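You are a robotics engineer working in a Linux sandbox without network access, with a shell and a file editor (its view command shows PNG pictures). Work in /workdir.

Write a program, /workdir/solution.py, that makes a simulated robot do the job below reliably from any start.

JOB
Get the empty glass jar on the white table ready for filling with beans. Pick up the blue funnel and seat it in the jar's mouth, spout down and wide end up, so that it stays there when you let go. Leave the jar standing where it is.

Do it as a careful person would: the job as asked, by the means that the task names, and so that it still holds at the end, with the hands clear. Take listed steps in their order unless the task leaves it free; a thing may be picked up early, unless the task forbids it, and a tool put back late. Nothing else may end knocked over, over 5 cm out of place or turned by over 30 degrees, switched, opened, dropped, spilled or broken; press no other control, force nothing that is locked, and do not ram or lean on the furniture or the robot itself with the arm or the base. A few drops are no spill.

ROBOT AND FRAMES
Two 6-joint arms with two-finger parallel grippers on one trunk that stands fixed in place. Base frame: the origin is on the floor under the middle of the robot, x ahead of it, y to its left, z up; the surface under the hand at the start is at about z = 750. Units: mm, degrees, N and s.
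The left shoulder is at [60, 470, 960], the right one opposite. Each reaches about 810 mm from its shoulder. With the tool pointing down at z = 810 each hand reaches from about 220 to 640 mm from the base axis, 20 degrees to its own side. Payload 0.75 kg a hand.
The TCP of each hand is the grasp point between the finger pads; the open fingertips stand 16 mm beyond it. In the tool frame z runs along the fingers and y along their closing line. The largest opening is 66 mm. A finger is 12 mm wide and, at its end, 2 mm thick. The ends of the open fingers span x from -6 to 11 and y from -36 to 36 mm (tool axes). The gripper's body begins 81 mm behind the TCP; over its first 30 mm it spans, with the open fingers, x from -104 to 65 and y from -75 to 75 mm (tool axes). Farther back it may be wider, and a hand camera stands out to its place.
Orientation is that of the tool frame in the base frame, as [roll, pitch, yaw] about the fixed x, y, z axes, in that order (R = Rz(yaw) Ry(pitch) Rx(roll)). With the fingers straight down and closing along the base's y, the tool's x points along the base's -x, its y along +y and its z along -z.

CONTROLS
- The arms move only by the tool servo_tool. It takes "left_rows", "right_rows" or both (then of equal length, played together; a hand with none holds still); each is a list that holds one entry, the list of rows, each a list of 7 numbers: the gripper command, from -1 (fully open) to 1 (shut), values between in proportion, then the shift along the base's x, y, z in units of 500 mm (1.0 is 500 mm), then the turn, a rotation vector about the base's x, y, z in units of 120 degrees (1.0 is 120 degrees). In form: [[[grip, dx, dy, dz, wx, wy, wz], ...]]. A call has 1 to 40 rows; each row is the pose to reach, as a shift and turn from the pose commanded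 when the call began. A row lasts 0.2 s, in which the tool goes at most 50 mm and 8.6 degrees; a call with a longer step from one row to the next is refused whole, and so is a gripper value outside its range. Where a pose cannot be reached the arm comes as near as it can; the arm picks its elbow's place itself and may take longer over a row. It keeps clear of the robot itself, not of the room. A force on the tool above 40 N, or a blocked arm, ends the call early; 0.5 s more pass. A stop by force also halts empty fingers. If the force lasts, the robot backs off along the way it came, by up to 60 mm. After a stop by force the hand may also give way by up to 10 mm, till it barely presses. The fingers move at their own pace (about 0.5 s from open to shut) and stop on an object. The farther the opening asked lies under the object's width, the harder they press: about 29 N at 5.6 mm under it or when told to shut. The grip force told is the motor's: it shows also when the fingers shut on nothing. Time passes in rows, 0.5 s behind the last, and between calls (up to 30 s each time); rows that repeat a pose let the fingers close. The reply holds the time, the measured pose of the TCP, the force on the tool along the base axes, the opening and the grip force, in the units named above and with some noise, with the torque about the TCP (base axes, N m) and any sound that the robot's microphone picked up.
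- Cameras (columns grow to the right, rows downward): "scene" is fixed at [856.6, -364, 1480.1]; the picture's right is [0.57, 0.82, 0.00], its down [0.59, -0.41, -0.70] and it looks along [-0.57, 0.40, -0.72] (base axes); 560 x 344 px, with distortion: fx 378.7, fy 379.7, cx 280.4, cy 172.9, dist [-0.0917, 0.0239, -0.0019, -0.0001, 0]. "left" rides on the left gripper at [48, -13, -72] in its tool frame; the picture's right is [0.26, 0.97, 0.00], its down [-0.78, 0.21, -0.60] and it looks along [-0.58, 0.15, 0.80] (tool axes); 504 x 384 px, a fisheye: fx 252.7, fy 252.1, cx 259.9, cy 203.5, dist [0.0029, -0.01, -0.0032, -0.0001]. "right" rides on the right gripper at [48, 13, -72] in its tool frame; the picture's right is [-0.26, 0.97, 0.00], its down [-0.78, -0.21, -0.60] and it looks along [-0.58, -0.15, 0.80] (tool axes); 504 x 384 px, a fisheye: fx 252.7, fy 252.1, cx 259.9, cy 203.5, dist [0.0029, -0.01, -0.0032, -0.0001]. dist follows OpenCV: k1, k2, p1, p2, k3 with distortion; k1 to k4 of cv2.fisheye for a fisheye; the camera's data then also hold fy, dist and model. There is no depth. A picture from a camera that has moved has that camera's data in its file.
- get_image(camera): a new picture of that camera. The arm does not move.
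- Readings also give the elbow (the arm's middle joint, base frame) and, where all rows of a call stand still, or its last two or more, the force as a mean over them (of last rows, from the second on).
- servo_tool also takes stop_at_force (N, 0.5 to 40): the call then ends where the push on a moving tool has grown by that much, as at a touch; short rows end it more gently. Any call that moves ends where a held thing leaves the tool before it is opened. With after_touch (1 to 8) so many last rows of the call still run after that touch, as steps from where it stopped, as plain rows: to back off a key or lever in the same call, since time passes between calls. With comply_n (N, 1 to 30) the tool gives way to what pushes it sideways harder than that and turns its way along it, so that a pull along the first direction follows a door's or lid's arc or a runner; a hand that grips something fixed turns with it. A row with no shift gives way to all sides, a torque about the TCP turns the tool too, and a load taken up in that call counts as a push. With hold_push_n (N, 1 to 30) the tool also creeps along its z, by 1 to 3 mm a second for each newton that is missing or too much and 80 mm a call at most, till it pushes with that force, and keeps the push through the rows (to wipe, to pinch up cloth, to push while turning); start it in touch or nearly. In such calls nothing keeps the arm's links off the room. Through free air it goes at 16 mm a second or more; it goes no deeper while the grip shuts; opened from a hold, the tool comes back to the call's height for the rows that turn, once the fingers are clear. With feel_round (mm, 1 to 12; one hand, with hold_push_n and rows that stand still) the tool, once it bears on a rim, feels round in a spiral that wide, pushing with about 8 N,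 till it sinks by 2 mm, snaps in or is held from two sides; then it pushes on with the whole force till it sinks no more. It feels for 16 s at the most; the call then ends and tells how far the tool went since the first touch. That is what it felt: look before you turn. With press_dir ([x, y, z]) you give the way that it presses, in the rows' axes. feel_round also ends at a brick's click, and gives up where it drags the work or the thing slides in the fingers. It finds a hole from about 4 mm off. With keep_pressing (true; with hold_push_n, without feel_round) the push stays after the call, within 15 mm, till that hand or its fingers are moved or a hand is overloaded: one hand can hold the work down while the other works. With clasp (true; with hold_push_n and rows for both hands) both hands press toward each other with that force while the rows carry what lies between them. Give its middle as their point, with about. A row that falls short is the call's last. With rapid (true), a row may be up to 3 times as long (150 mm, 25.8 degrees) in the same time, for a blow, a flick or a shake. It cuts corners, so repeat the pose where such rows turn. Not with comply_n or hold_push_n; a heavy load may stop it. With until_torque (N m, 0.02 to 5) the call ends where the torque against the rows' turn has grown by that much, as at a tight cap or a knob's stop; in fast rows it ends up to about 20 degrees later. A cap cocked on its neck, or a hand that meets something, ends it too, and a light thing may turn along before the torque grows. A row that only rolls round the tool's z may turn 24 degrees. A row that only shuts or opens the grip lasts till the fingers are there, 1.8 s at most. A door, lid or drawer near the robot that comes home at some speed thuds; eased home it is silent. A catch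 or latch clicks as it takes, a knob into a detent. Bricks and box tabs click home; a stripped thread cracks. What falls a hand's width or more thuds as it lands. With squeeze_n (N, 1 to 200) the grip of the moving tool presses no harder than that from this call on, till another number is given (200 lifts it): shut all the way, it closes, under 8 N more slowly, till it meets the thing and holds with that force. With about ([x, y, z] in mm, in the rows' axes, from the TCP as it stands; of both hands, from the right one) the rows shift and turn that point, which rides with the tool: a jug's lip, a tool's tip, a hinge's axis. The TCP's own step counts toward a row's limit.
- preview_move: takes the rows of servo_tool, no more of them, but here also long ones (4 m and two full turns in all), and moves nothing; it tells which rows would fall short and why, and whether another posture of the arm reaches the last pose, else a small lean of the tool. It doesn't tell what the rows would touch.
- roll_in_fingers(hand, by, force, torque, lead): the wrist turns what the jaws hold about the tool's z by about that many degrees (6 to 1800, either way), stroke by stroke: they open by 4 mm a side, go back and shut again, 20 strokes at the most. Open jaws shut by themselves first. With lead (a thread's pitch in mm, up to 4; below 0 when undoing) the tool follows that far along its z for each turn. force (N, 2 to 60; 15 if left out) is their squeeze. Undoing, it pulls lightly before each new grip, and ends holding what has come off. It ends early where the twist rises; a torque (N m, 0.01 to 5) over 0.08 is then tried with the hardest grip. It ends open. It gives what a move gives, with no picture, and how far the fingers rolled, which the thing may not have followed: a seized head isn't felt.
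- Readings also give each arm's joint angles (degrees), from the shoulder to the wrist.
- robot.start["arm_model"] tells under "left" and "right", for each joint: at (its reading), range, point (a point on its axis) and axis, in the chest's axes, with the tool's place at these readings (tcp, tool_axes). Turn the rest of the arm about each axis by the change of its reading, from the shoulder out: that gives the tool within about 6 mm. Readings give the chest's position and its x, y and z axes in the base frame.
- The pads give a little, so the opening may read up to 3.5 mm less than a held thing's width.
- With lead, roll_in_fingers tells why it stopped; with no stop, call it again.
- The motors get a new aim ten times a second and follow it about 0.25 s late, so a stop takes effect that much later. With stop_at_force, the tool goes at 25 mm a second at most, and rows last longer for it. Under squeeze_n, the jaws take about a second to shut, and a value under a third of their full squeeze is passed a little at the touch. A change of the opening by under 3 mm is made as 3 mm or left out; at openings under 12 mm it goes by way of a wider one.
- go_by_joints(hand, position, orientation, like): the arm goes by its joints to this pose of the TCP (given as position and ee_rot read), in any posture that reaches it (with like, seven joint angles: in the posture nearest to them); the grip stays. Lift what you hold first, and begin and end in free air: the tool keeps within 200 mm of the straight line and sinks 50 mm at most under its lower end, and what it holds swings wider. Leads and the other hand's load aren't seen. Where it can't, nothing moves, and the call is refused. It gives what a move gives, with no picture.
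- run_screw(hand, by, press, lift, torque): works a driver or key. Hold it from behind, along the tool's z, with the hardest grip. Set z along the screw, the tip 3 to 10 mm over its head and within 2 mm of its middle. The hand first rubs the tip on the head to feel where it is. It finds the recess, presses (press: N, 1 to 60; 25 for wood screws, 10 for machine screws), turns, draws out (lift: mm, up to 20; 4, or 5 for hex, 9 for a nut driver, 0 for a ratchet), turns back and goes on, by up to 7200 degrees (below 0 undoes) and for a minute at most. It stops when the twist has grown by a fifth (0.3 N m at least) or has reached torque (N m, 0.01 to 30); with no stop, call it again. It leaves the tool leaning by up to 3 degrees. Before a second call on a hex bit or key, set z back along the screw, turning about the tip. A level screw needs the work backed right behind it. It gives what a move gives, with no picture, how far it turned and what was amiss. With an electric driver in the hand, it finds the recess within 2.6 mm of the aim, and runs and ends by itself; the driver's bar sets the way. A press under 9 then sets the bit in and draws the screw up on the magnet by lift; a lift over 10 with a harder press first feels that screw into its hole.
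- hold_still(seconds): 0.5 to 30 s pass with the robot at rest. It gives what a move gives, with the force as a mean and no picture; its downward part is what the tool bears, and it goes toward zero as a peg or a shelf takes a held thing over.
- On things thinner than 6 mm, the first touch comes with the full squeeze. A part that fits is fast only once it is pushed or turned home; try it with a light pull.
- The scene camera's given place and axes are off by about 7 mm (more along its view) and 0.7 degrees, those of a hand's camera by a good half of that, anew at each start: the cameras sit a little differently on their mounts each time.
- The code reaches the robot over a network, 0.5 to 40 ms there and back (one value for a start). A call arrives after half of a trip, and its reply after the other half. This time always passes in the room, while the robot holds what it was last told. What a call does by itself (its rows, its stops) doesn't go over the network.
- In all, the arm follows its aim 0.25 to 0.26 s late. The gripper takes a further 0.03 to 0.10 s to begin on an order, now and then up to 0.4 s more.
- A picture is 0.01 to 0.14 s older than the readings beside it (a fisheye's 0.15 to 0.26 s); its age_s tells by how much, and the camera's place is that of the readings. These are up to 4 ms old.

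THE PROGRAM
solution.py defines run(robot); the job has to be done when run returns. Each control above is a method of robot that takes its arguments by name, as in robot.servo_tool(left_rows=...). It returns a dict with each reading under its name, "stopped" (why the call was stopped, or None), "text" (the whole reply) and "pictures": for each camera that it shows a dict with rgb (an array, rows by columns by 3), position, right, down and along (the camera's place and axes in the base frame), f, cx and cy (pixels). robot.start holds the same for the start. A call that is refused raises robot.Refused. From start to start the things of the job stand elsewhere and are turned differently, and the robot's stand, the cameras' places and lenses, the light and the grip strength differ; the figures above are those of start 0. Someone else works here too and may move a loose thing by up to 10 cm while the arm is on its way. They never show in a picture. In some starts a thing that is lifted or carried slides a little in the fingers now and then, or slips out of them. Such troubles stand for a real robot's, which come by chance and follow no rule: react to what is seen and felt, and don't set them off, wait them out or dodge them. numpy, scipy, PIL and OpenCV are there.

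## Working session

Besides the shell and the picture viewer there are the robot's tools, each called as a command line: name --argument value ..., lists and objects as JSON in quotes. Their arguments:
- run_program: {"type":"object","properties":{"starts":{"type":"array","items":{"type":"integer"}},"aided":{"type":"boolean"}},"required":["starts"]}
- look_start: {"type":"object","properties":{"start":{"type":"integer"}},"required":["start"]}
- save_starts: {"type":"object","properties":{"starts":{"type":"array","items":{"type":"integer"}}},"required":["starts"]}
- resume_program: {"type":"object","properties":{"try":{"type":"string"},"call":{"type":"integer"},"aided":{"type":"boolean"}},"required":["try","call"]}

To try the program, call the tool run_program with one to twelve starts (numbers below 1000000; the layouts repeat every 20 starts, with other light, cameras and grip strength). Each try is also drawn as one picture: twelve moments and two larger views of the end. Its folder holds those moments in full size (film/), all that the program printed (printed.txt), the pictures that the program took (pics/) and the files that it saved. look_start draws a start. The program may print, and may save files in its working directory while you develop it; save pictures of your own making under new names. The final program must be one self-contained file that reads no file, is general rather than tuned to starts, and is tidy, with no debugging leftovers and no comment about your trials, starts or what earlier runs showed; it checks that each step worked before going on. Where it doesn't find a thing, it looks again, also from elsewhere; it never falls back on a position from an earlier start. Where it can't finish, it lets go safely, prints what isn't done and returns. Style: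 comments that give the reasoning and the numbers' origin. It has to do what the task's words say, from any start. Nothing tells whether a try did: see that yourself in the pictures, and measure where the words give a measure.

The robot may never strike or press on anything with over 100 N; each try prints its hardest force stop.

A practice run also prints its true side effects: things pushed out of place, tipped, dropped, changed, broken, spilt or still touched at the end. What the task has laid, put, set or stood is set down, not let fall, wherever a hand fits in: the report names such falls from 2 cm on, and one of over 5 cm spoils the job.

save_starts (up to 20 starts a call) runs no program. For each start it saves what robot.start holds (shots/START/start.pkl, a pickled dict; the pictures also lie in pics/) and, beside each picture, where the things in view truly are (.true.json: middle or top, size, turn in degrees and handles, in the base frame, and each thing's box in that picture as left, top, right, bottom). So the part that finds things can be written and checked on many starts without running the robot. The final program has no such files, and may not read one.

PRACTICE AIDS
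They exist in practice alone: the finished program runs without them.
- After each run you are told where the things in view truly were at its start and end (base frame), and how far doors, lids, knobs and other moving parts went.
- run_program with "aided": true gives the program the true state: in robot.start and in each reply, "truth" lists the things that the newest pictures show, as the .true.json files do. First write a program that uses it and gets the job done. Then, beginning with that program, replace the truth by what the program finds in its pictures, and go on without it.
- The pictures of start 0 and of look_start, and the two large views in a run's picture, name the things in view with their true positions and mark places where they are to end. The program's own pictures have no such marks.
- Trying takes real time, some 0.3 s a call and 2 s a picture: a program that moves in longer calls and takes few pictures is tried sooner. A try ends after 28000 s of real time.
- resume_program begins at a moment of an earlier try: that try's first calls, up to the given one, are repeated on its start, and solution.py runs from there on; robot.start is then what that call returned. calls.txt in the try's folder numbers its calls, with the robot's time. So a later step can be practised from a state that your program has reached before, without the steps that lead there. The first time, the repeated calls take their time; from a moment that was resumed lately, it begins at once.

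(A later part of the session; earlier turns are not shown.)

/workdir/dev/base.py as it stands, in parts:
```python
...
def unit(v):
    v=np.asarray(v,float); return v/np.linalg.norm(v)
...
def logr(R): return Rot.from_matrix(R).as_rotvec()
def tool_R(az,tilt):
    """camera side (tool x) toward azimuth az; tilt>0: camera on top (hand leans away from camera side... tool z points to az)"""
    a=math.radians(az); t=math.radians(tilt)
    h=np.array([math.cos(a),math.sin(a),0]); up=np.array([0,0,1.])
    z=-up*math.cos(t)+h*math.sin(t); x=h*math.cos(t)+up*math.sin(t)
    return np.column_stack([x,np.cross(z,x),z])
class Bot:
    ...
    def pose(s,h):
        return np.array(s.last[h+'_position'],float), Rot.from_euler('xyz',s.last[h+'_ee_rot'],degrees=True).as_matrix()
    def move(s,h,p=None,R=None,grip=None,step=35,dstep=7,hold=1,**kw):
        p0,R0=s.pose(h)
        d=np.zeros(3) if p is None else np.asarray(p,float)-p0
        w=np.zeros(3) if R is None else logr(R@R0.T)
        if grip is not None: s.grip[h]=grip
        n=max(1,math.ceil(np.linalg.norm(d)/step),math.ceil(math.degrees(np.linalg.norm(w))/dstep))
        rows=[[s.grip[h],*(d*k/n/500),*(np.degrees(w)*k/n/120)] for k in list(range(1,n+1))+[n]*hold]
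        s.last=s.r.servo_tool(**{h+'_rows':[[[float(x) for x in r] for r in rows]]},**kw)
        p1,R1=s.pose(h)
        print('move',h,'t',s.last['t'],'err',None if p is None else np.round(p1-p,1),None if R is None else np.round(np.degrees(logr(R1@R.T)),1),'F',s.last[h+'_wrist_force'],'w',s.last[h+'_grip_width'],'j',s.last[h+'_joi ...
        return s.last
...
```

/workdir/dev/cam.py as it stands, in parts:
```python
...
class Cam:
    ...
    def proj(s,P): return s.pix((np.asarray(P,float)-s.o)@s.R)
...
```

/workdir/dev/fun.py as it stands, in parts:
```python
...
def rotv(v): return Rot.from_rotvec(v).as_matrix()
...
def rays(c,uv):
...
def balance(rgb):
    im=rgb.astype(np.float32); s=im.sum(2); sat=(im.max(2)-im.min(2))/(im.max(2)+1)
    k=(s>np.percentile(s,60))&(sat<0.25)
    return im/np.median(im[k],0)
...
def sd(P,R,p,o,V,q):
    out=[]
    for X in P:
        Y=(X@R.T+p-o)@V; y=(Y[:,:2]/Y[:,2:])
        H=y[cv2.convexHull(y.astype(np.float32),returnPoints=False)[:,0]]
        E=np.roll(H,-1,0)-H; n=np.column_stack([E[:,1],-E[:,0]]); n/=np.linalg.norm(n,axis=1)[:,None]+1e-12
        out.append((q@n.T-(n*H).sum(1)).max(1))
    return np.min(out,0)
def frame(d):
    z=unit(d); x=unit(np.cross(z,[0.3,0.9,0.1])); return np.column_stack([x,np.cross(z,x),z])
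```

```bash
cd /workdir/dev; cat > jar.py <<'EOF'
from fun import *
from scipy.ndimage import gaussian_filter
from scipy.spatial import cKDTree
def hess(n,s=1.1):
    g=np.clip(n.mean(2),0,1.15)
    return g,[gaussian_filter(g,s,order=o)*s*s for o in ((0,2),(1,1),(2,0),(0,1),(1,0))]
def ridges(c,s=1.1,th=0.02):
    n=balance(c.rgb); g,(xx,xy,yy,gx,gy)=hess(n,s)
    lam=(xx+yy)/2+np.sqrt(((xx-yy)/2)**2+xy**2); a=0.5*np.arctan2(2*xy,xx-yy); nx,ny=np.cos(a),np.sin(a)
    t=-(gx*nx+gy*ny)/np.maximum(lam,1e-6)
    k=(lam>th)&(abs(t*nx)<0.55)&(abs(t*ny)<0.55)
    y,x=np.nonzero(k); N=np.column_stack([nx[k],ny[k]]); P=np.column_stack([x,y])+t[k][:,None]*N
    side=np.minimum(*[map_coordinates(g,(P+d*N).T[::-1],order=1,mode='nearest') for d in(-4,4)])
    ok=side>0.5
    return P[ok],N[ok],lam[k][ok]
def octagon(r,z,n=12):
    a=np.arange(9)*np.pi/4; V=np.column_stack([r*np.cos(a),r*np.sin(a),np.full(9,z)])
    t=(np.arange(n)+.5)/n
    P=(V[:-1,None]*(1-t)[None,:,None]+V[1:,None]*t[None,:,None]).reshape(-1,3)
    T=np.repeat(V[1:]-V[:-1],n,0); return P,T/np.linalg.norm(T,axis=1)[:,None]
def circle(r,z,n=96):
    a=np.arange(n)*2*np.pi/n
    return np.column_stack([r*np.cos(a),r*np.sin(a),np.full(n,z)]),np.column_stack([-np.sin(a),np.cos(a),0*a])
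def verts(r,z0,z1,n=12):
    a=np.repeat(np.arange(8)*np.pi/4,n); z=np.tile(np.linspace(z0,z1,n),8)
    return np.column_stack([r*np.cos(a),r*np.sin(a),z]),np.tile([0,0,1.],(8*n,1))
def model(s):
    return [octagon(s[0],s[1]),circle(s[2],s[3]),circle(s[4],s[5]),octagon(s[6],s[7]),verts(s[8],8,72)]
J0=np.array([54,79,42,110,38,92,54,2,54.])
EOF
cat > t_jar.py <<'EOF'
from jar import *
np.set_printoptions(precision=1,suppress=True,linewidth=150)
L=pickle.load(open('../runs/002_start0/log.pkl','rb'))
l=[e for e in L if e['cam']=='right']
Rt=rotv([0,0,math.radians(25)]); pt=np.array([482,-170,750.])
def place(x,P): return (P-[0,0,100])@(rotv(np.radians(x[3:]))@Rt).T+pt+[0,0,100]+x[:3]
D=[]
from scipy.optimize import minimize
def score(x,s,d,sig):
    c,P,N,w,tree=d; M=model(s); tot=0
    X=np.vstack([m[0] for m in M]); T=np.vstack([m[1] for m in M])
    u=c.proj(place(x,X)); t=c.proj(place(x,X+T))-u; t/=np.linalg.norm(t,axis=1)[:,None]
    dd,ii=tree.query(u,k=6)
    e=((P[ii]-u[:,None])*N[ii]).sum(2); al=(N[ii]*t[:,None]).sum(2)
    return -(np.minimum(w[ii],0.1)*np.exp(-e**2/(2*sig**2)-al**2/(2*0.25**2)-np.maximum(dd-1,0)**2/(2*(2*sig)**2))).max(1).sum()
X=[]
for e in l:
    c=Cam(e['pic']); P,N,w=ridges(c); d=(c,P,N,w,cKDTree(P)); D.append(d)
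    best=min(([dx,dy,dz,0,0,0] for dx in range(-15,16,3) for dy in range(-15,16,3) for dz in (-6,0,6)),key=lambda x:score(np.array(x,float),J0,d,2))
    x=np.array(best,float)
    for sig in(2,1): x=minimize(score,x,args=(J0,d,sig),method='Powell').x
    X.append(x); print(x,score(x,J0,d,1))
s=J0.copy()
for it in range(3):
    s[1:]=minimize(lambda y:sum(score(x,np.r_[s[0],y],d,1) for x,d in zip(X,D)),s[1:],method='Nelder-Mead',options=dict(maxfev=400,initial_simplex=s[1:]+np.vstack([np.zeros(8),np.eye(8)*1.5]))).x
    X=[minimize(score,x,args=(s,d,1),method='BFGS').x for x,d in zip(X,D)]
    print(s)
ims=[]
for x,d,e in zip(X,D,l):
    print(e['tag'],x,score(x,s,d,1)); c=d[0]
    ce=c.proj(place(x,np.array([[0,0,70.]])))[0]; k=3.0
    A=np.array([[k,0,240-k*ce[0]],[0,k,240-k*ce[1]]]); im=cv2.warpAffine(c.rgb,A,(480,480),flags=cv2.INTER_CUBIC)[:,:,::-1].copy()
    for m,col in zip(model(s),[(0,0,255),(0,200,0),(255,0,0),(0,200,200),(200,0,200)]):
        for u in c.proj(place(x,m[0]))[::2]: cv2.circle(im,tuple(np.round(A@[*u,1]).astype(int)),1,col,-1)
    ims.append(im)
ims=[ims[i] for i in (1,2,3,4,6,9)]
cv2.imwrite('../v/z.png',np.vstack([np.hstack(ims[:3]),np.hstack(ims[3:])]))
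EOF
time python3 t_jar.py
```

```text
[-3.1 19.6 -4.1  4.4  1.8  1.9] -17.736303455771615
[-1.4 14.  -6.6  2.9  0.9 -0.1] -15.938298195605043
[-1.6 11.5 -5.8  1.   0.8 -2.8] -14.386597794856671
[ 1.1  7.8  2.6  3.4 -0.5  0.2] -14.458611928657096
[ 4.2  5.6  5.2  1.1  1.  -0.7] -13.88146342975569
[-6.7 12.9 -4.9  2.4 -2.4  0.7] -16.6109969840855
[-10.4   6.1  -9.    3.3  -3.2   1.3] -18.4797364055998
[-6.7  2.6 -0.3 -0.  -0.8  0.7] -15.069548694430893
[ -2.7  -0.2 -12.   -5.8  -1.2  -0.8] -16.34349724123092
[ -3.1  -2.3 -12.   -3.3  -3.3  -1. ] -14.538557017557983
[ 54.   79.2  41.9 109.5  37.3  96.4  53.7   0.8  54.1]
[ 54.   79.7  41.8 109.5  37.4  96.3  53.6   1.1  54.3]
[ 54.   79.9  41.7 109.5  37.4  96.3  53.6   1.3  54.3]
right 0 0 200 [-2.6 19.9 -5.1  3.9  2.1  1.9] -21.55184967701907
right 0 0 110 [-1.8 13.7 -5.8  3.   1.5  0.3] -20.674343881122056
right 0 0 70 [-2.1 11.4 -5.   1.6  1.2 -2.6] -19.634500043476528
right 0 -25 110 [3.  8.7 0.1 2.8 0.7 0.3] -15.403824890914493
right 0 -35 110 [ 5.9  6.7  0.5  2.2  0.5 -0.5] -15.375094724325631
right 60 0 110 [-7.  12.3 -4.4  1.9 -0.6  0.7] -21.205085242778182
right 110 10 110 [-9.9  5.2 -7.6  3.7 -2.3  1. ] -20.9252314210114
right 150 30 110 [-6.6  2.4 -0.9  0.3 -0.8  0.8] -16.09273783050322
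right 160 45 110 [ -2.7   0.5 -10.9  -6.5  -1.6   0.3] -15.949227225019195
right 160 45 70 [ -3.3  -2.3 -10.8  -2.8  -2.5  -1.3] -15.95995783311161
real	0m33.414s
user	0m33.190s
sys	0m0.111s
```

View /workdir/v/z.png

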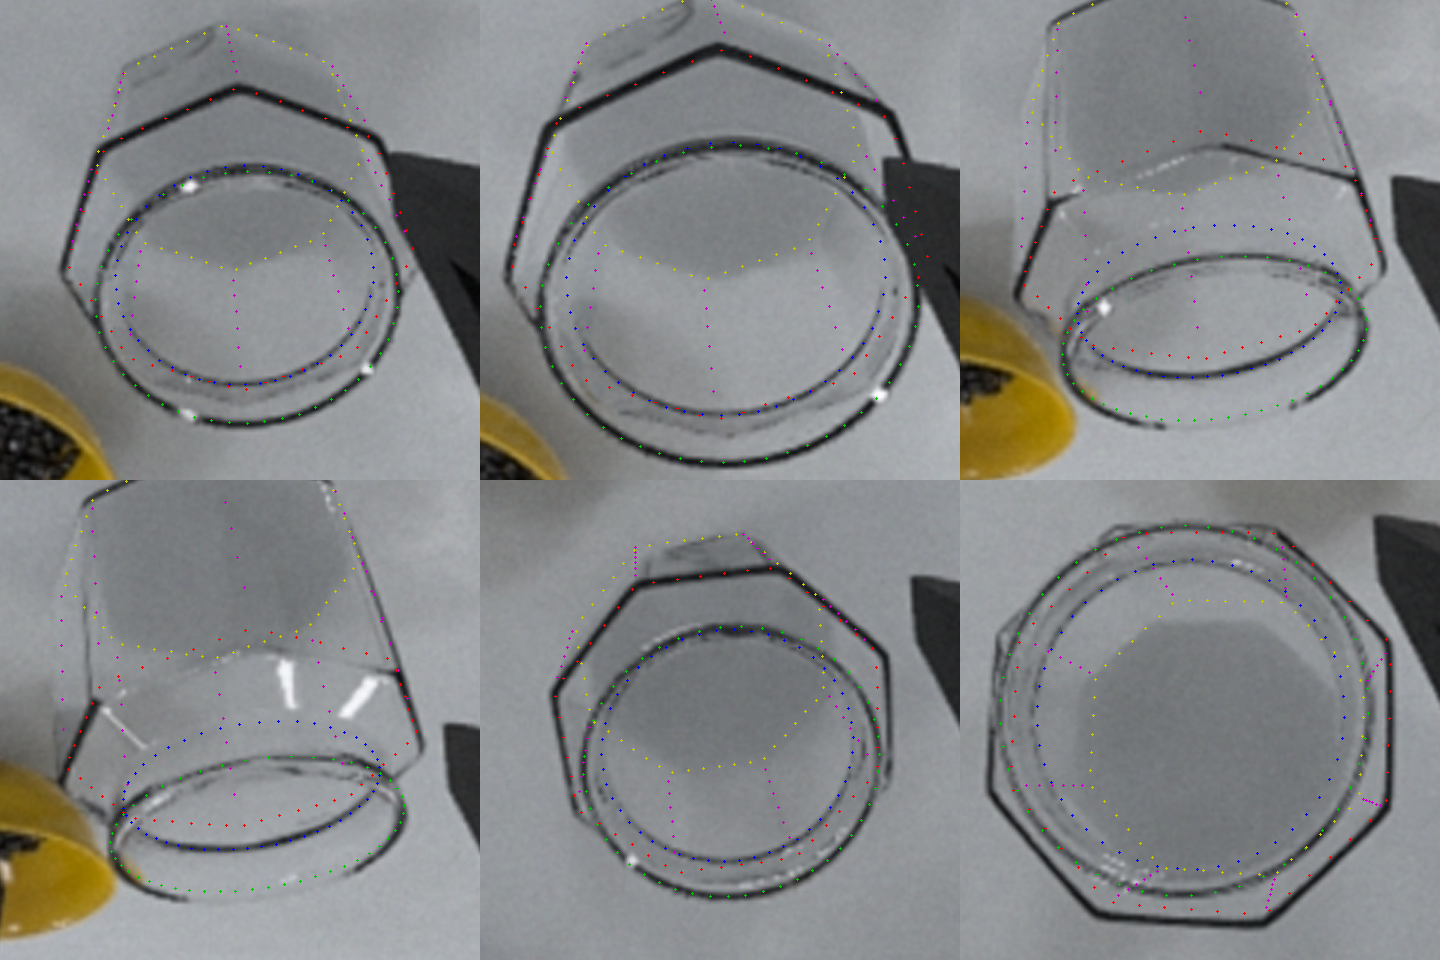

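```bash
cd /workdir/dev; cat > kin.py <<'EOF'
class Chain:
    def __init__(s,start,side):
        m=start['arm_model'][side]; use=[i for i,a in enumerate(m['axis']) if any(a)]
        chest=np.array(start['chest position'],float)
        s.use=use
        s.at=np.radians(m['at'])[use]; s.range=np.radians(m['range'])[use]
        s.point=np.array(m['point'])[use]+chest; s.axis=np.array([unit(m['axis'][i]) for i in use])
        s.tcp=np.array(m['tcp'])+chest; u,_,vt=np.linalg.svd(np.array(m['tool_axes']).T); s.R=u@vt
    def fk(s,q,jac=False):
        R=np.eye(3); t=np.zeros(3); A=[];P=[]
        for a,p,d in zip(s.axis,s.point,q-s.at):
            A.append(R@a);P.append(R@p+t)
            M=cv2.Rodrigues(a*d)[0]; t=t+R@(p-M@p); R=R@M
        p=R@s.tcp+t; Rt=R@s.R
        if jac:
            A=np.array(A); return p,Rt,np.vstack([np.cross(A,p-np.array(P)).T,A.T*200])
        return p,Rt
    def ik(s,p,R,q):
        q=np.array(q,float)
        for _ in range(40):
            p0,R0,J=s.fk(q,True); e=np.r_[p-p0,logr(R@R0.T)*200]
            if np.linalg.norm(e)<0.02: return q
            d=np.linalg.solve(J.T@J+np.eye(6)*4,J.T@e); q+=d/max(1,abs(d).max()/0.3)
        return None
EOF
cat > e2.py <<'EOF'
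def run(robot):
    b=Bot(robot); rng=np.random.default_rng(1); out=[]
    for h,sg in (('left',1),('right',-1)):
        ch=Chain(robot.start,h); cp,cR=b.pose(h)
        for (r,z,tilt) in ((450,960,10),(560,930,25),(690,930,45),(380,950,20)):
            a=math.radians(-25*sg); p0=np.array([60+r*math.cos(a),470*sg+r*math.sin(a),z]); R0=tool_R(180-25*sg+15,-tilt)
            for k in range(12):
                amp=[25,25,8][k%3]
                if k%3==2: p=cp+rng.uniform(-1,1,3)*amp; R=cR
                else: p=p0+rng.uniform(-1,1,3)*amp; R=rotv(rng.uniform(-1,1,3)*0.08)@R0
                d=p-cp; w=logr(R@cR.T)
                n=max(1,math.ceil(np.linalg.norm(d)/[35,10][k%2 and k>0]),math.ceil(math.degrees(np.linalg.norm(w))/7))
                rows=[[-1,*(d*j/n/500),*(np.degrees(w)*j/n/120)] for j in list(range(1,n+1))+[n]]
                b.last=robot.servo_tool(**{h+'_rows':[[[float(x) for x in r_] for r_ in rows]]}); cp,cR=p,R
                e=dict(h=h,cp=cp,cR=cR,read={k_:v for k_,v in b.last.items() if k_!='pictures'})
                if k==5: e['later']={k_:v for k_,v in robot.hold_still(seconds=2).items() if k_!='pictures'}
                out.append(e)
        b.move(h,[300,470*sg,1050])
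    pickle.dump((out,{k:v for k,v in robot.start.items() if k!='pictures'}),open('log.pkl','wb'))
EOF
cat base.py kin.py e2.py > ../solution.py
```

```text
(no output)
```

run_program --starts '[0,2]' --aided true

```text
start 0: the program ran to its end; ended at 145 s after 106 calls; force stops 0; side effects: none; picture: runs/003_start0/film.png
truly, at the start (base frame, mm): funnel middle [512.0, 107.0, 786.0], turned -13.0 degrees; glass jar middle [482.0, -170.0, 806.0], turned 25.0 degrees; bowl middle [652.0, -222.0, 779.0], turned -90.0 degrees; glass stopper middle [552.0, -413.0, 772.0], turned -90.0 degrees
truly, at the end (base frame, mm): funnel middle [512.0, 107.0, 786.0], turned -13.0 degrees; sponge middle [365.0, 566.0, 766.0]; bowl middle [525.0, 565.0, 779.0], turned -90.0 degrees; glass stopper middle [552.0, -413.0, 772.0], turned -90.0 degrees; flour scoop middle [242.0, -745.0, 771.0], turned -10.0 degrees; kitchen scale middle [469.0, -746.0, 759.0], turned -92.0 degrees; glass jar middle [481.0, -170.0, 806.0], turned 24.0 degrees
truly, parts that move: kitchen scale tare button slides from 0 (shut) to 2 (open) mm: -0 at the start, -0 to -0 on the way, -0 at the end
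move left t 72.6 err [ 1.7  1.9 -4.1] None F [10.9, -1.4, 3.7] w 66.1 j [-0.5, -33.5, 0.0, 124.6, 0.0, 72.2, -9.8] None []
move right t 144.8 err [-5.  -0.4  3.9] None F [1.1, 1.9, -9.3] w 66.1 j [-17.3, -27.5, 0.0, 120.0, 20.6, 84.7, -61.3] None []

start 2: the program ran to its end; ended at 141 s after 106 calls; force stops 0; side effects: none; picture: runs/003_start2/film.png
truly, at the start (base frame, mm): funnel middle [604.0, 269.0, 786.0], turned 165.0 degrees; glass jar middle [508.0, -117.0, 806.0], turned -85.0 degrees
truly, at the end (base frame, mm): funnel middle [604.0, 269.0, 786.0], turned 165.0 degrees; sponge middle [415.0, 566.0, 766.0]; bowl middle [575.0, 565.0, 779.0], turned -90.0 degrees; flour scoop middle [292.0, -745.0, 771.0], turned -10.0 degrees; glass stopper middle [602.0, -413.0, 772.0], turned -90.0 degrees
move left t 70.9 err [ 2.8 -1.7 -4.7] None F [11.4, -1.9, 3.5] w 66.1 j [0.8, -33.2, 0.0, 124.6, -0.5, 72.0, -8.3] None []
move right t 141.4 err [-0.2  0.4  5.7] None F [3.6, 1.5, -6.5] w 66.1 j [-16.5, -26.8, 0.0, 119.0, 20.1, 84.5, -60.3] None []
```

```bash
cd /workdir/dev; cat > t_fr.py <<'EOF'
exec(open('base.py').read()); exec(open('kin.py').read())
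np.set_printoptions(precision=2,suppress=True,linewidth=170)
for run in ('003_start0','003_start2'):
    out,start=pickle.load(open(f'../runs/{run}/log.pkl','rb'))
    for h in ('left','right'):
        ch=Chain(start,h); qp=ch.at; rows=[]
        for e in out:
            if e['h']!=h: continue
            r=e['read']; qj=np.radians(r[h+'_joint angles'])[ch.use]
            p=np.array(r[h+'_position']); R=Rot.from_euler('xyz',r[h+'_ee_rot'],degrees=True).as_matrix()
            qm=ch.ik(p,R,qj); qc=ch.ik(e['cp'],e['cR'],qj)
            rows.append(np.degrees(np.r_[qm-qp,qc-qm,qm-qj,qm])); qp=qm
            if 'later' in e and run=='003_start0': print('  drift',np.array(e['later'][h+'_position'])-p)
        A=np.array(rows)
        if run=='003_start0' and h=='left':
            for a in A[:26]: print(a[:6],a[6:12])
        print(run,h,'fk-vs-read',abs(A[:,12:18]).max(0))
        for j in range(6):
            pos=A[:,j]>0.3; neg=A[:,j]<-0.3
            print('  j',j,'lag+ %.2f±%.2f  lag- %.2f±%.2f'%(A[pos,6+j].mean(),A[pos,6+j].std(),A[neg,6+j].mean(),A[neg,6+j].std()))
EOF
python3 t_fr.py
```

```text
  drift [ 0.3 -0.5  1.2]
  drift [-0.3  0.  -0.2]
  drift [ 0.3 -0.1  0.1]
  drift [-0.3  0.4 -0.3]
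[-34.71  -1.42  30.8   -6.91 -39.62 -42.9 ] [ 0.14  0.7  -0.03 -1.06 -0.42  0.53]
[-2.    3.68 -8.94 10.42  5.47 -4.24] [ 0.31  0.65 -0.74 -0.92  0.14  0.67]
[-0.5  -0.02  0.95  0.14 -0.39 -0.65] [ 0.39  0.   -0.09 -0.96 -0.39  0.83]
[ 4.75 -1.79  5.35 -5.07 -5.69  8.14] [ 0.61 -1.11  0.05 -1.16 -0.58  1.32]
[ 0.29 -0.26 -5.36 -3.89 12.35 -1.11] [ 0.52 -0.86 -0.83 -0.9   0.32  0.62]
[ 0.82 -0.36 -0.67 -0.05  1.3   0.63] [ 0.59 -0.86 -1.12 -0.89  0.41  0.75]
[ 0.29  2.4  -0.99  0.43 -4.19  3.97] [ 0.6   0.51 -0.6  -1.01 -0.13  0.98]
[-3.45 -5.45 11.1   6.59 -7.63 -5.41] [ 0.23 -1.11  0.2  -0.72 -0.56  0.5 ]
[ 0.1  -0.09 -0.58  0.06  0.63  0.18] [ 0.54 -0.78 -0.64 -0.88 -0.01  0.78]
[-1.76  2.42 -7.88  0.6   5.64 -3.38] [ 0.47  0.84 -0.49 -0.89 -0.14  0.63]
[ 2.55  0.19 -0.2  -4.45 -5.66  5.26] [ 0.8   0.66  0.02 -1.13 -0.54  1.25]
[-0.77  0.33 -0.03  0.1  -0.08 -0.87] [ 0.49  0.81 -0.56 -0.92 -0.39  0.93]
[  4.27  15.35 -14.68  -6.08  -6.28   1.01] [ 0.72  0.85 -1.19 -1.43  0.09  1.43]
[-0.6  -4.35 10.14 -7.54 -8.29  4.44] [ 0.39 -0.87 -1.13 -1.58  0.56  1.93]
[-0.28 -0.08 -1.01  0.03  0.14 -0.23] [ 0.42  0.29 -2.13 -1.25  1.25  1.5 ]
[-0.68 -0.   -3.12  5.63  7.85 -1.92] [ 0.32  0.04 -1.36 -0.93  0.94  0.99]
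[  0.05   0.13   8.3   -8.07 -13.89   8.08] [ 0.8   0.47 -1.19 -1.72  0.58  1.9 ]
[ 0.6   0.    1.06 -0.66 -0.62  1.23] [ 0.76  0.03 -0.94 -1.69  0.53  1.82]
[ -1.73   3.24  -8.94  14.04   1.1  -12.76] [ 0.3   1.2  -2.   -1.52  0.96  1.58]
[ 0.64 -1.4   3.32 -5.39  6.08  2.14] [ 0.49 -1.01 -0.66 -1.11  0.33  1.35]
[-0.32 -0.03 -1.07  0.27  1.15 -0.71] [ 0.24 -0.51 -1.36 -0.91  0.36  1.05]
[ 1.25  0.05  0.9  -4.84 -4.56  2.39] [ 0.59  0.82 -0.63 -1.94  0.21  1.84]
[ 2.03 -1.71  0.8   0.17  1.02  3.15] [ 0.38 -1.17 -0.67 -1.08  0.38  1.13]
[-0.1  -0.39  0.65  0.04 -0.08 -0.17] [ 0.28 -1.2  -0.52 -1.11  0.03  1.18]
[ -4.37  19.65 -28.53  -1.38 -11.    -1.87] [ 0.12  0.45 -1.55 -1.38  0.57  1.08]
[  4.25   0.16   5.71 -10.91  -3.97  14.55] [ 0.54 -0.1  -1.58 -1.56  0.93  1.55]
003_start0 left fk-vs-read [0.07 0.15 0.23 0.15 0.22 0.19]
  j 0 lag+ 0.60±0.13  lag- 0.30±0.10
  j 1 lag+ 0.90±0.28  lag- -0.91±0.60
  j 2 lag+ -0.53±0.65  lag- -1.38±0.79
  j 3 lag+ -1.21±0.31  lag- -1.38±0.31
  j 4 lag+ 0.49±0.52  lag- -0.02±0.63
  j 5 lag+ 1.52±0.40  lag- 1.00±0.32
  drift [0.4 0.3 0.7]
  drift [-0.2 -0.3  0.1]
  drift [ 0.  -0.3 -0.2]
  drift [1.  0.3 0.7]
003_start0 right fk-vs-read [0.07 0.13 0.27 0.16 0.13 0.14]
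  j 0 lag+ 0.79±0.23  lag- 0.39±0.21
  j 1 lag+ 0.51±0.35  lag- -1.33±0.77
  j 2 lag+ 0.17±0.52  lag- -1.20±0.58
  j 3 lag+ -1.54±0.29  lag- -1.99±0.35
  j 4 lag+ -0.12±0.45  lag- -0.57±0.44
  j 5 lag+ 1.94±0.57  lag- 1.24±0.42
003_start2 left fk-vs-read [0.09 0.09 0.17 0.19 0.19 0.26]
  j 0 lag+ 0.41±0.10  lag- 0.18±0.12
  j 1 lag+ 0.92±0.12  lag- -1.23±0.48
  j 2 lag+ -0.43±0.52  lag- -1.24±0.54
  j 3 lag+ -0.76±0.28  lag- -0.96±0.28
  j 4 lag+ 0.45±0.37  lag- 0.03±0.49
  j 5 lag+ 0.99±0.35  lag- 0.68±0.41
003_start2 right fk-vs-read [0.09 0.13 0.31 0.13 0.27 0.2 ]
  j 0 lag+ 0.63±0.18  lag- 0.33±0.13
  j 1 lag+ 0.61±0.48  lag- -1.39±0.72
  j 2 lag+ 0.42±0.44  lag- -0.35±0.52
  j 3 lag+ -1.07±0.25  lag- -1.56±0.34
  j 4 lag+ -0.96±0.46  lag- -1.38±0.33
  j 5 lag+ 1.45±0.48  lag- 0.88±0.32
```

```bash
cd /workdir/dev; cat > t_fr2.py <<'EOF'
exec(open('base.py').read()); exec(open('kin.py').read())
np.set_printoptions(precision=2,suppress=True,linewidth=170)
from scipy.optimize import least_squares
tiles=[]
for run in ('003_start0','003_start2'):
    out,start=pickle.load(open(f'../runs/{run}/log.pkl','rb'))
    for h in ('left','right'):
        ch=Chain(start,h); qp=ch.at; D=[]
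        for e in out:
            if e['h']!=h: continue
            r=e['read']; qj=np.radians(r[h+'_joint angles'])[ch.use]
            p=np.array(r[h+'_position']); R=Rot.from_euler('xyz',r[h+'_ee_rot'],degrees=True).as_matrix()
            qm=ch.ik(p,R,qj); J=ch.fk(qm,True)[2]
            tau=-(J[:3].T@np.array(r[h+'_wrist_force'])/1000+J[3:].T@np.array(r[h+'_ft_torque'])/200)
            D.append((np.degrees(qm-qp),np.r_[e['cp']-p,logr(e['cR']@R.T)*200],J,tau,p,e['cR'])); qp=qm
        R0=Rot.from_euler('xyz',start[h+'_ee_rot'],degrees=True).as_matrix()
        def lag(x): return np.array([np.degrees(np.linalg.solve(d[2],d[1]+np.r_[x[:3],d[5]@R0.T@x[3:6]])) for d in D])
        T=np.array([d[3] for d in D]); M=np.array([d[0] for d in D]); rr=np.array([np.hypot(d[4][0]-60,abs(d[4][1])-470 if (d[4][1]>0)==(h=='left') else abs(d[4][1])+470) for d in D])
        f=lambda x:(lag(x)-T*x[6:12]-np.outer(rr/600,np.r_[0,x[12:14],0,x[14],0])).ravel()
        s=least_squares(f,np.zeros(15),loss='soft_l1',f_scale=0.2); print(run,h,s.x,'rms',s.fun.reshape(-1,6).std(0))
        L=lag(s.x)
        for j in range(6):
            pos=M[:,j]>0.3; neg=M[:,j]<-0.3
            print('  j',j,'tau+ %.2f±%.2f  tau- %.2f±%.2f'%(T[pos,j].mean(),T[pos,j].std(),T[neg,j].mean(),T[neg,j].std()),'lag+ %.2f±%.2f  lag- %.2f±%.2f'%(L[pos,j].mean(),L[pos,j].std(),L[neg,j].mean(),L[neg,j].std()))
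        if run=='003_start0' and h=='right':
            for i in range(48): print(int(rr[i]),M[i,1:3],T[i,1:3],L[i,1:3],end=' | ' if i%2==0 else '\n')
EOF
python3 t_fr2.py
```

```text
003_start0 left [-2.49  2.12  6.32 -2.63  0.08  0.06  0.12  0.16  0.1  -0.22 -0.06 -0.82 -1.11 -0.28  0.48] rms [0.17 0.9  0.35 0.22 0.36 0.3 ]
  j 0 tau+ 0.10±0.68  tau- -0.36±0.50 lag+ 0.17±0.12  lag- -0.15±0.11
  j 1 tau+ -0.82±0.97  tau- -0.60±1.15 lag+ -0.33±0.31  lag- -2.19±0.71
  j 2 tau+ 3.32±1.53  tau- -3.79±1.35 lag+ 0.11±0.29  lag- -0.69±0.33
  j 3 tau+ -0.07±0.18  tau- 0.01±0.19 lag+ 0.06±0.16  lag- -0.16±0.22
  j 4 tau+ -0.66±2.10  tau- 0.60±2.16 lag+ 0.80±0.27  lag- 0.23±0.23
  j 5 tau+ -0.02±0.05  tau- -0.01±0.04 lag+ 0.25±0.23  lag- -0.20±0.21
003_start0 right [-3.85 -2.15  0.98  4.68  1.46 -0.4   0.09 -0.17  0.11 -0.05 -0.02 -1.68 -0.82  0.1   0.64] rms [0.2  1.02 0.36 0.26 0.32 0.37]
  j 0 tau+ 0.51±0.90  tau- -0.81±1.10 lag+ 0.16±0.10  lag- -0.23±0.12
  j 1 tau+ -1.41±1.62  tau- -0.58±1.71 lag+ -0.04±0.51  lag- -1.81±0.85
  j 2 tau+ 4.65±0.81  tau- -5.65±1.07 lag+ 0.66±0.25  lag- -0.64±0.42
  j 3 tau+ -0.03±0.21  tau- 0.05±0.18 lag+ 0.15±0.19  lag- -0.19±0.24
  j 4 tau+ -1.75±3.36  tau- 0.12±3.30 lag+ 0.85±0.31  lag- 0.47±0.34
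  j 5 tau+ -0.02±0.04  tau- 0.02±0.05 lag+ 0.25±0.27  lag- -0.29±0.24
428 [-0.54 21.36] [2.84 3.29] [0.55 0.39] | 427 [ 0.26 -5.9 ] [-2.  -6.1] [ 0.44 -0.64]
429 [0.25 0.05] [1.56 0.48] [0.46 0.03] | 434 [2.45 1.53] [2.52 2.97] [0.19 0.77]
457 [ 2.06 -0.47] [-1.14 -4.81] [ 0.46 -0.63] | 466 [ 1.64 -1.68] [-1.44 -5.58] [ 0.47 -0.86]
430 [-5.11  4.92] [0.18 5.13] [-1.45  0.23] | 467 [  8.15 -12.11] [-1.58 -5.98] [ 0.37 -0.53]
470 [ 1.23 -0.22] [-1.69 -6.1 ] [ 0.06 -0.23] | 466 [-1.32 -3.91] [-3.69 -3.26] [-1.93 -0.41]
420 [-8.17  9.42] [0.66 5.35] [-1.64  0.74] | 420 [-0.03  0.4 ] [0.35 3.21] [-1.1   0.69]
545 [ 15.04 -10.83] [-1.67 -5.97] [-0.12 -0.3 ] | 576 [  6.01 -13.42] [-2.75 -7.13] [-0.21 -0.12]
577 [ 0.09 -0.1 ] [-1.48 -5.24] [-0.18  0.06] | 582 [0.07 4.08] [2.05 5.  ] [-1.14  0.45]
551 [-3.02 12.82] [-0.23  5.36] [-2.16  0.73] | 541 [-1.34  3.51] [0.19 5.95] [-1.95  0.52]
544 [-0.86 -7.28] [-4.43 -3.73] [-1.89 -1.17] | 558 [-0.05 -1.85] [-2.16 -6.09] [-0.45 -0.29]
555 [0.04 1.15] [1.35 5.21] [-1.62  0.44] | 555 [ 2.47 -5.61] [-1.7  -5.71] [ 0.38 -1.04]
572 [ 3.42 -2.62] [-1.94 -6.5 ] [ 0.08 -0.9 ] | 575 [ 0.99 -0.22] [-2.03 -6.42] [-0.11 -0.58]
690 [ 17.63 -30.33] [-2.25 -6.24] [ 0.31 -1.92] | 669 [-6.05 19.53] [-0.56  5.13] [-2.85  0.67]
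665 [-1.19  2.02] [-0.36  5.11] [-2.88  0.76] | 675 [  0.54 -10.46] [-2.39 -6.3 ] [-0.27 -0.85]
713 [ 12.61 -23.77] [-3.84 -6.6 ] [-0.74 -0.44] | 714 [0.65 0.63] [3.1  4.34] [-1.53  0.45]
687 [-8.88 26.82] [-0.7   5.16] [-3.07  0.49] | 700 [  8.88 -23.77] [-3.21 -6.5 ] [-0.62 -0.03]
700 [ 0.12 -0.98] [-3.57 -6.7 ] [-0.22 -0.71] | 670 [-12.08  26.84] [-0.66  5.21] [-2.97  0.76]
677 [0.02 0.58] [2.96 3.21] [-0.9   0.83] | 678 [ 1.34 -0.6 ] [-1.18 -5.74] [-0.43 -0.55]
390 [-47.73  58.03] [-0.08  4.97] [-1.92  0.94] | 368 [-4.28  2.13] [0.16 4.81] [-1.26  0.87]
367 [-0.05  0.07] [-0.98  1.52] [-1.12  0.23] | 386 [ 4.77 -2.75] [-0.94 -5.03] [ 0.15 -0.21]
385 [0.04 1.16] [1.4  4.36] [-0.8   1.07] | 387 [ 0.96 -0.07] [-1.12 -5.51] [ 0.09 -0.14]
372 [-3.81  4.96] [-0.17  4.23] [-1.16  0.13] | 386 [ 4.65 -6.59] [-1.46 -5.68] [ 0.62 -0.89]
386 [ 0.25 -0.01] [-0.22 -2.81] [ 0.76 -0.55] | 394 [-0.49 -4.99] [-3.48 -3.33] [-1.31 -0.38]
373 [-4.05  3.38] [0.03 4.57] [-1.39  0.79] | 367 [-0.97  1.16] [0.43 5.  ] [-1.58  1.08]
003_start2 left [-1.97  1.36  3.67 -1.94  0.07  0.05  0.07  0.22  0.1   0.05 -0.04 -1.66 -0.95 -0.29  0.24] rms [0.15 0.94 0.22 0.25 0.3  0.32]
  j 0 tau+ 0.04±0.39  tau- -0.29±0.57 lag+ 0.12±0.09  lag- -0.12±0.10
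  j 1 tau+ -0.38±1.67  tau- -0.69±0.92 lag+ 0.06±0.22  lag- -2.16±0.56
  j 2 tau+ 3.69±0.98  tau- -3.82±1.37 lag+ 0.16±0.21  lag- -0.62±0.28
  j 3 tau+ -0.08±0.16  tau- 0.04±0.22 lag+ 0.10±0.20  lag- -0.12±0.25
  j 4 tau+ -0.89±2.07  tau- 0.90±2.05 lag+ 0.46±0.27  lag- 0.05±0.23
  j 5 tau+ -0.01±0.04  tau- -0.00±0.04 lag+ 0.15±0.29  lag- -0.12±0.30
003_start2 right [-3.72 -2.07  1.7   3.91  2.03 -0.43  0.04  0.07  0.11  0.1  -0.02 -2.01 -0.63  0.35  0.01] rms [0.18 1.05 0.43 0.32 0.32 0.37]
  j 0 tau+ 0.46±0.92  tau- -0.54±1.05 lag+ 0.13±0.13  lag- -0.17±0.14
  j 1 tau+ -0.97±1.02  tau- -1.02±1.13 lag+ 0.14±0.52  lag- -1.86±0.84
  j 2 tau+ 3.83±1.10  tau- -4.21±1.47 lag+ 0.68±0.41  lag- -0.09±0.51
  j 3 tau+ 0.03±0.18  tau- 0.02±0.15 lag+ 0.14±0.17  lag- -0.24±0.36
  j 4 tau+ -1.06±2.99  tau- -0.08±2.75 lag+ 0.30±0.33  lag- -0.12±0.23
  j 5 tau+ -0.02±0.04  tau- 0.03±0.05 lag+ 0.26±0.43  lag- -0.18±0.20
```

```bash
cd /workdir/dev; cat > t_plat.py <<'EOF'
from fun import *
def C(i): return Cam(pickle.load(open(f'../shots/{i}/start.pkl','rb'))['pictures']['scene'])
def tri(obs):
    A=np.zeros((3,3));b=np.zeros(3)
    for i,uv in obs:
        c=C(i); d=rays(c,[uv])[0]; M=np.eye(3)-np.outer(d,d); A+=M;b+=M@c.o
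    return np.linalg.solve(A,b).round()
print('right front top',tri([(4,(67,153)),(1,(228,117)),(7,(46,178)),(9,(100,272)),(15,(162,163))]))
print('right front bot',tri([(4,(69,166)),(1,(229,136)),(7,(54,198)),(9,(102,291)),(15,(164,179))]))
print('left front top',tri([(4,(448,175)),(0,(397,66)),(7,(395,66)),(13,(435,142))]))
ims=[]
for i in (4,1,9,13):
    c=C(i); im=cv2.convertScaleAbs(c.rgb[:,:,::-1],alpha=1.8).copy()
    for z in (833,783):
        P=np.array([[x,y,z] for x in (180,) for y in np.linspace(-600,600,25)]+[[x,y,z] for y in(-600,600) for x in np.linspace(-200,180,9)])
        for u in c.proj(P): cv2.circle(im,tuple(np.round(u).astype(int)),1,(0,0,255),-1)
    ims.append(im)
cv2.imwrite('../v/z.png',np.vstack([np.hstack(ims[:2]),np.hstack(ims[2:])]))
EOF
python3 t_plat.py
```

```text
right front top [ 158. -596.  832.]
right front bot [ 154. -616.  753.]
left front top [147. 619. 815.]
```

View /workdir/v/z.png

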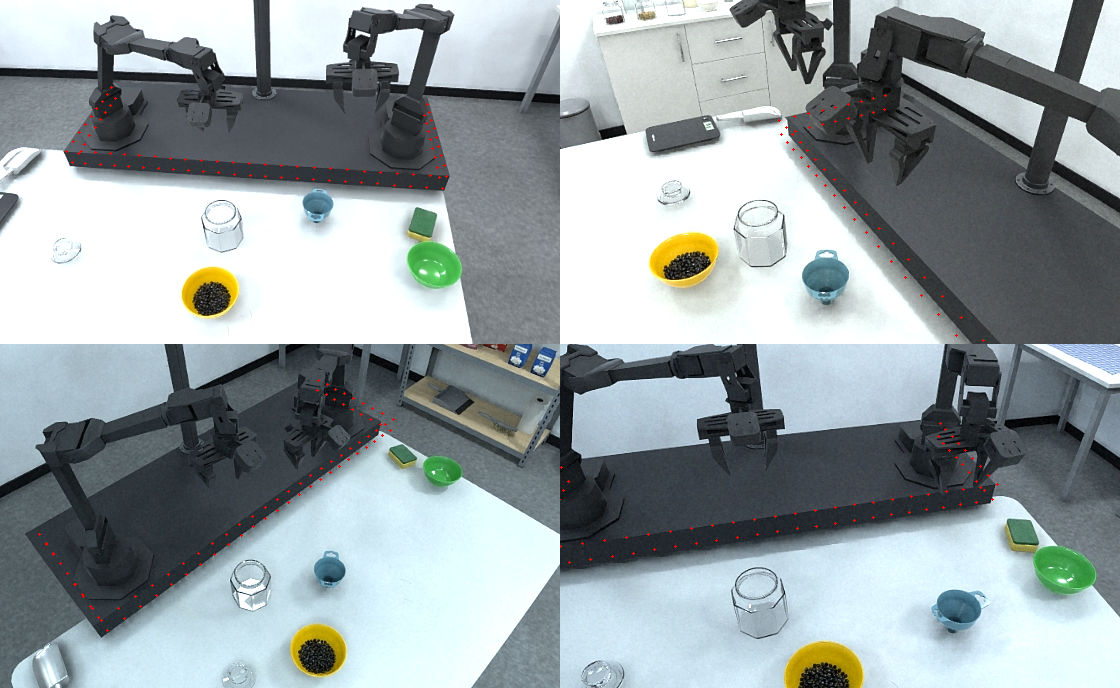

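```bash
cd /workdir/dev; cat > t_fing.py <<'EOF'
from fun import *
ims=[]
for h in('left','right'):
  row=[]
  for i in (0,3,9,12):
    d=pickle.load(open(f'../shots/{i}/start.pkl','rb')); c=Cam(d['pictures'][h])
    p=np.array(d[h+'_position']); R=Rot.from_euler('xyz',d[h+'_ee_rot'],degrees=True).as_matrix()
    print(i,h,((c.o-p)@R).round(1),(R.T@c.R)[:,2].round(3),c.f,c.c,c.k)
    A=np.array([[1.6,0,-130*1.6],[0,1.6,-100*1.6]])
    im=cv2.warpAffine(cv2.convertScaleAbs(c.rgb[:,:,::-1],alpha=1.5),A,(420,300),flags=cv2.INTER_CUBIC)
    for u in c.proj(np.array([[x,y,z] for x in(-6,6) for y in(-33,33) for z in (16,0)])@R.T+p): cv2.circle(im,tuple(np.round(A@[*u,1]).astype(int)),2,(0,0,255),-1)
    row.append(im)
  ims.append(np.hstack(row))
cv2.imwrite('../v/z.png',np.vstack(ims))
EOF
python3 t_fing.py
```

```text
0 left [ 49.  -13.4 -72.3] [-0.579  0.153  0.8  ] [252.7 252.1] [259.9 203.5] [ 0.0029 -0.01   -0.0032 -0.0001]
3 left [ 49.1 -12.7 -72. ] [-0.577  0.153  0.802] [252.7 252.1] [259.9 203.5] [ 0.0029 -0.01   -0.0032 -0.0001]
9 left [ 47.6 -12.9 -72.3] [-0.577  0.153  0.802] [252.7 252.1] [259.9 203.5] [ 0.0029 -0.01   -0.0032 -0.0001]
12 left [ 47.7 -13.3 -72. ] [-0.577  0.154  0.802] [252.7 252.1] [259.9 203.5] [ 0.0029 -0.01   -0.0032 -0.0001]
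0 right [ 49.5  11.6 -71.7] [-0.579 -0.153  0.801] [252.7 252.1] [259.9 203.5] [ 0.0029 -0.01   -0.0032 -0.0001]
3 right [ 49.9  12.9 -71.7] [-0.577 -0.151  0.803] [252.7 252.1] [259.9 203.5] [ 0.0029 -0.01   -0.0032 -0.0001]
9 right [ 46.8  13.4 -71.7] [-0.577 -0.152  0.802] [252.7 252.1] [259.9 203.5] [ 0.0029 -0.01   -0.0032 -0.0001]
12 right [ 47.3  11.7 -71.9] [-0.577 -0.153  0.802] [252.7 252.1] [259.9 203.5] [ 0.0029 -0.01   -0.0032 -0.0001]
```

View /workdir/v/z.png

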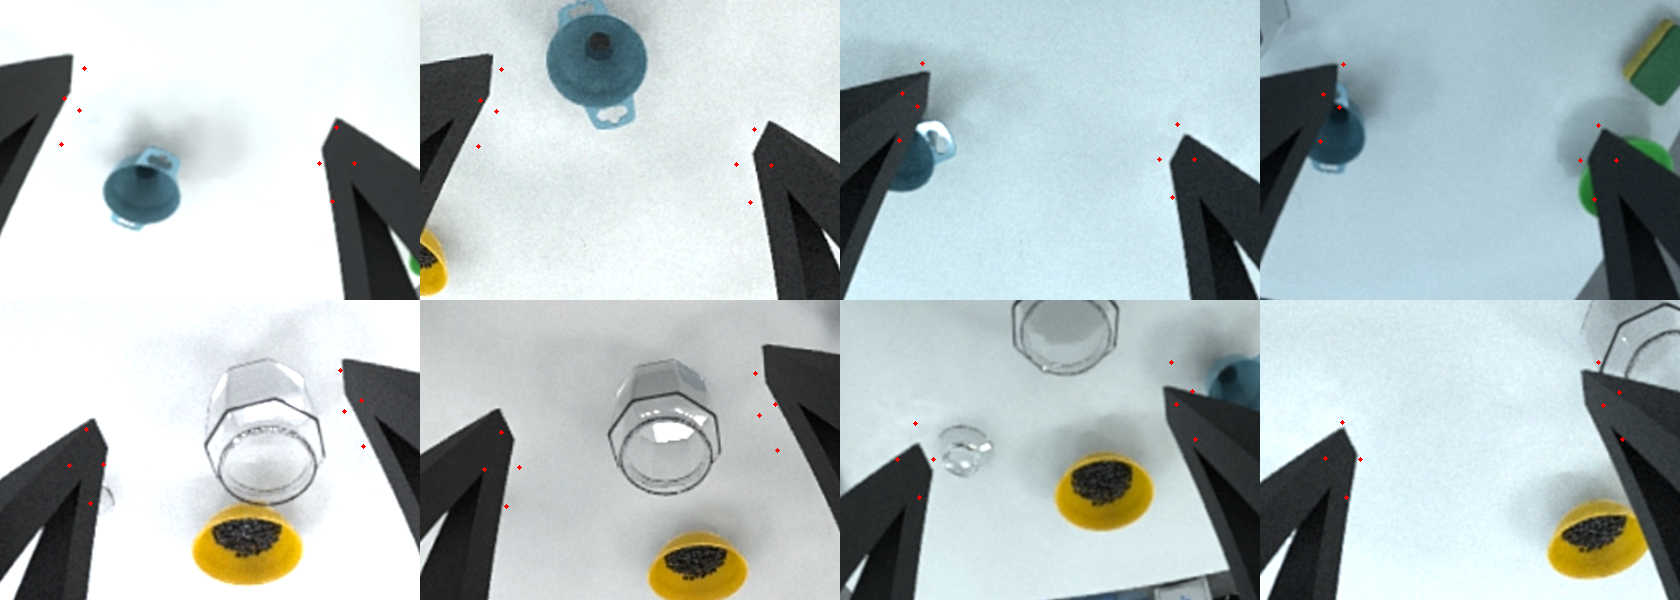

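```bash
cd /workdir/dev; cat > t_fing2.py <<'EOF'
from fun import *
np.set_printoptions(precision=2,suppress=True,linewidth=150)
def edge(m,g):
    out=[]
    for P in cv2.findContours(m,cv2.RETR_EXTERNAL,cv2.CHAIN_APPROX_NONE)[0]:
        if len(P)<40: continue
        P=P[:,0].astype(float)
        T=np.roll(P,-3,0)-np.roll(P,3,0); Nn=np.column_stack([-T[:,1],T[:,0]]); Nn/=np.linalg.norm(Nn,axis=1)[:,None]+1e-9
        ts=np.arange(-3,4.01,0.25); S=P[:,None]+ts[None,:,None]*Nn[:,None]
        pr=map_coordinates(g,[S[...,1],S[...,0]],order=1)
        ins=pr[:,:3].mean(1); o=pr[:,-3:].mean(1); t=ts[0]+0.25*((pr<((ins+o)/2)[:,None]).sum(1)-0.5)
        out.append((P+t[:,None]*Nn)[(o>0.55)&(o-ins>0.15)])
    return np.vstack(out)
D=[]
for h in('left','right'):
  for i in range(20):
    d=pickle.load(open(f'../shots/{i}/start.pkl','rb')); c=Cam(d['pictures'][h])
    p=np.array(d[h+'_position']); R=Rot.from_euler('xyz',d[h+'_ee_rot'],degrees=True).as_matrix()
    c.o=(c.o-p)@R; c.R=R.T@c.R; rep=c.o.copy(); c.o=np.array([48,-13 if h=='left' else 13,-72.])
    n=balance(c.rgb); g=cv2.GaussianBlur(n[...,2],(0,0),0.6); m=(g<0.4).astype(np.uint8)
    tips=c.proj([[0,-33,10],[0,33,10]]); W=np.zeros_like(m)
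    for t in tips: cv2.circle(W,tuple(np.round(t).astype(int)),62,1,-1)
    Q=edge(m*W,g); Q=Q[np.min([np.linalg.norm(Q-t,axis=1) for t in tips],0)<55]
    V=frame(c.R[:,2]); q=rays(c,Q)@V; D.append((c,V,q[:,:2]/q[:,2:],h,i,rep,d[h+'_grip_width']))
def fparts(s,w=66.1):
    return [np.array([[x,sg*(w/2+y),z] for z,xs,ys in((s[0],s[1:3],(s[3],s[4])),(-30,s[5:7],(s[7],s[8]))) for x in xs for y in ys]) for sg in(-1,1)]
S=np.array([16,-5,5,0,2,-14,14,0,18.])
def res(x,P,d): return sd(P,np.eye(3),-x,d[0].o,d[1],d[2])*250
X=np.array([least_squares(res,np.zeros(3),args=(fparts(S),d),loss='soft_l1',f_scale=1).x for d in D])
from scipy.sparse import lil_matrix
def resall(z):
    P=fparts(z[:9]); X=z[9:].reshape(-1,3)
    return np.concatenate([res(x,P,d) for x,d in zip(X,D)]+[X.ravel()*0.1,(z[:9]-S)*0.02])
sp=lil_matrix((sum(len(d[2]) for d in D)+3*len(D)+9,9+3*len(D))); sp[:,:9]=1; k=0
for i,d in enumerate(D): sp[k:k+len(d[2]),9+3*i:12+3*i]=1; k+=len(d[2])
for i in range(3*len(D)): sp[k+i,9+i]=1
r=least_squares(resall,np.r_[S,X.ravel()],jac_sparsity=sp,loss='cauchy',f_scale=0.7,max_nfev=80)
print(r.x[:9],np.median(abs(r.fun))); X=r.x[9:].reshape(-1,3); print(X[:20].mean(0),X[20:].mean(0),X.std(0))
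for x,d in list(zip(X,D))[::2]: 
    e=res(x,fparts(r.x[:9]),d); print(d[3],d[4],x,(d[5]-d[0].o),len(e),np.median(abs(e)).round(2),(abs(e)<1).mean().round(2),d[6])
EOF
python3 t_fing2.py
```

```text
[ 14.07  -4.29   5.34  -0.69   1.34 -16.94  14.89   2.14  18.56] 0.27092853931705296
[-2.37  0.19 -1.96] [-1.04  0.72 -3.16] [3.61 3.25 6.83]
left 0 [-4.02  2.39  1.64] [ 1.   -0.44 -0.3 ] 250 0.17 1.0 66.1
left 2 [-0.89 -2.74 -4.19] [ 0.88 -0.25 -0.48] 264 0.18 0.99 66.1
left 4 [ -1.27   7.51 -20.29] [ 0.93  0.59 -0.2 ] 245 8.97 0.23 66.1
left 6 [ 1.95 -2.03 -7.64] [-2.24  1.6   3.24] 270 0.19 0.98 65.9
left 8 [-0.46  4.63 -4.11] [1.13 0.13 0.2 ] 243 0.52 0.74 66.0
left 10 [0.27 2.94 1.57] [ 0.35 -0.5  -0.02] 234 0.12 1.0 66.0
left 12 [-2.46  0.24  1.67] [-0.3  -0.32 -0.04] 268 1.85 0.39 66.0
left 14 [-4.57 -3.08 -1.16] [ 0.15 -0.5  -0.12] 266 0.18 0.99 65.9
left 16 [-1.89 -1.87 -2.92] [0.18 0.95 0.02] 266 0.13 0.99 66.0
left 18 [-4.55 -4.23 -0.46] [-0.85  0.02 -0.04] 263 0.27 0.95 66.1
right 0 [-0.37 -3.34 -3.93] [ 1.51 -1.44  0.33] 260 0.12 0.99 66.1
right 2 [ 2.42 -2.12 -5.71] [ 1.15 -0.97  0.03] 257 0.24 1.0 66.1
right 4 [-3.61  2.08  5.32] [1.57 0.24 0.31] 239 0.43 0.97 66.1
right 6 [-3.72  0.32 -4.89] [0.   1.25 0.18] 294 0.57 0.84 65.9
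right 8 [-0.6   2.15 -6.23] [ 1.48 -0.34  0.22] 283 0.37 0.93 66.0
right 10 [-4.38  1.51  1.99] [ 0.83 -1.69  0.15] 241 0.34 0.88 66.0
right 12 [ 2.27  1.75 -6.12] [-0.74 -1.26  0.12] 264 0.18 0.98 66.0
right 14 [-6.48 -0.67 -5.23] [ 0.67 -1.5   0.87] 376 0.27 0.73 65.9
right 16 [1.69 2.42 1.39] [0.75 1.26 0.23] 229 0.14 1.0 66.0
right 18 [ 11.35  12.12 -35.42] [-1.52 -0.05  0.4 ] 330 5.65 0.22 66.1
```

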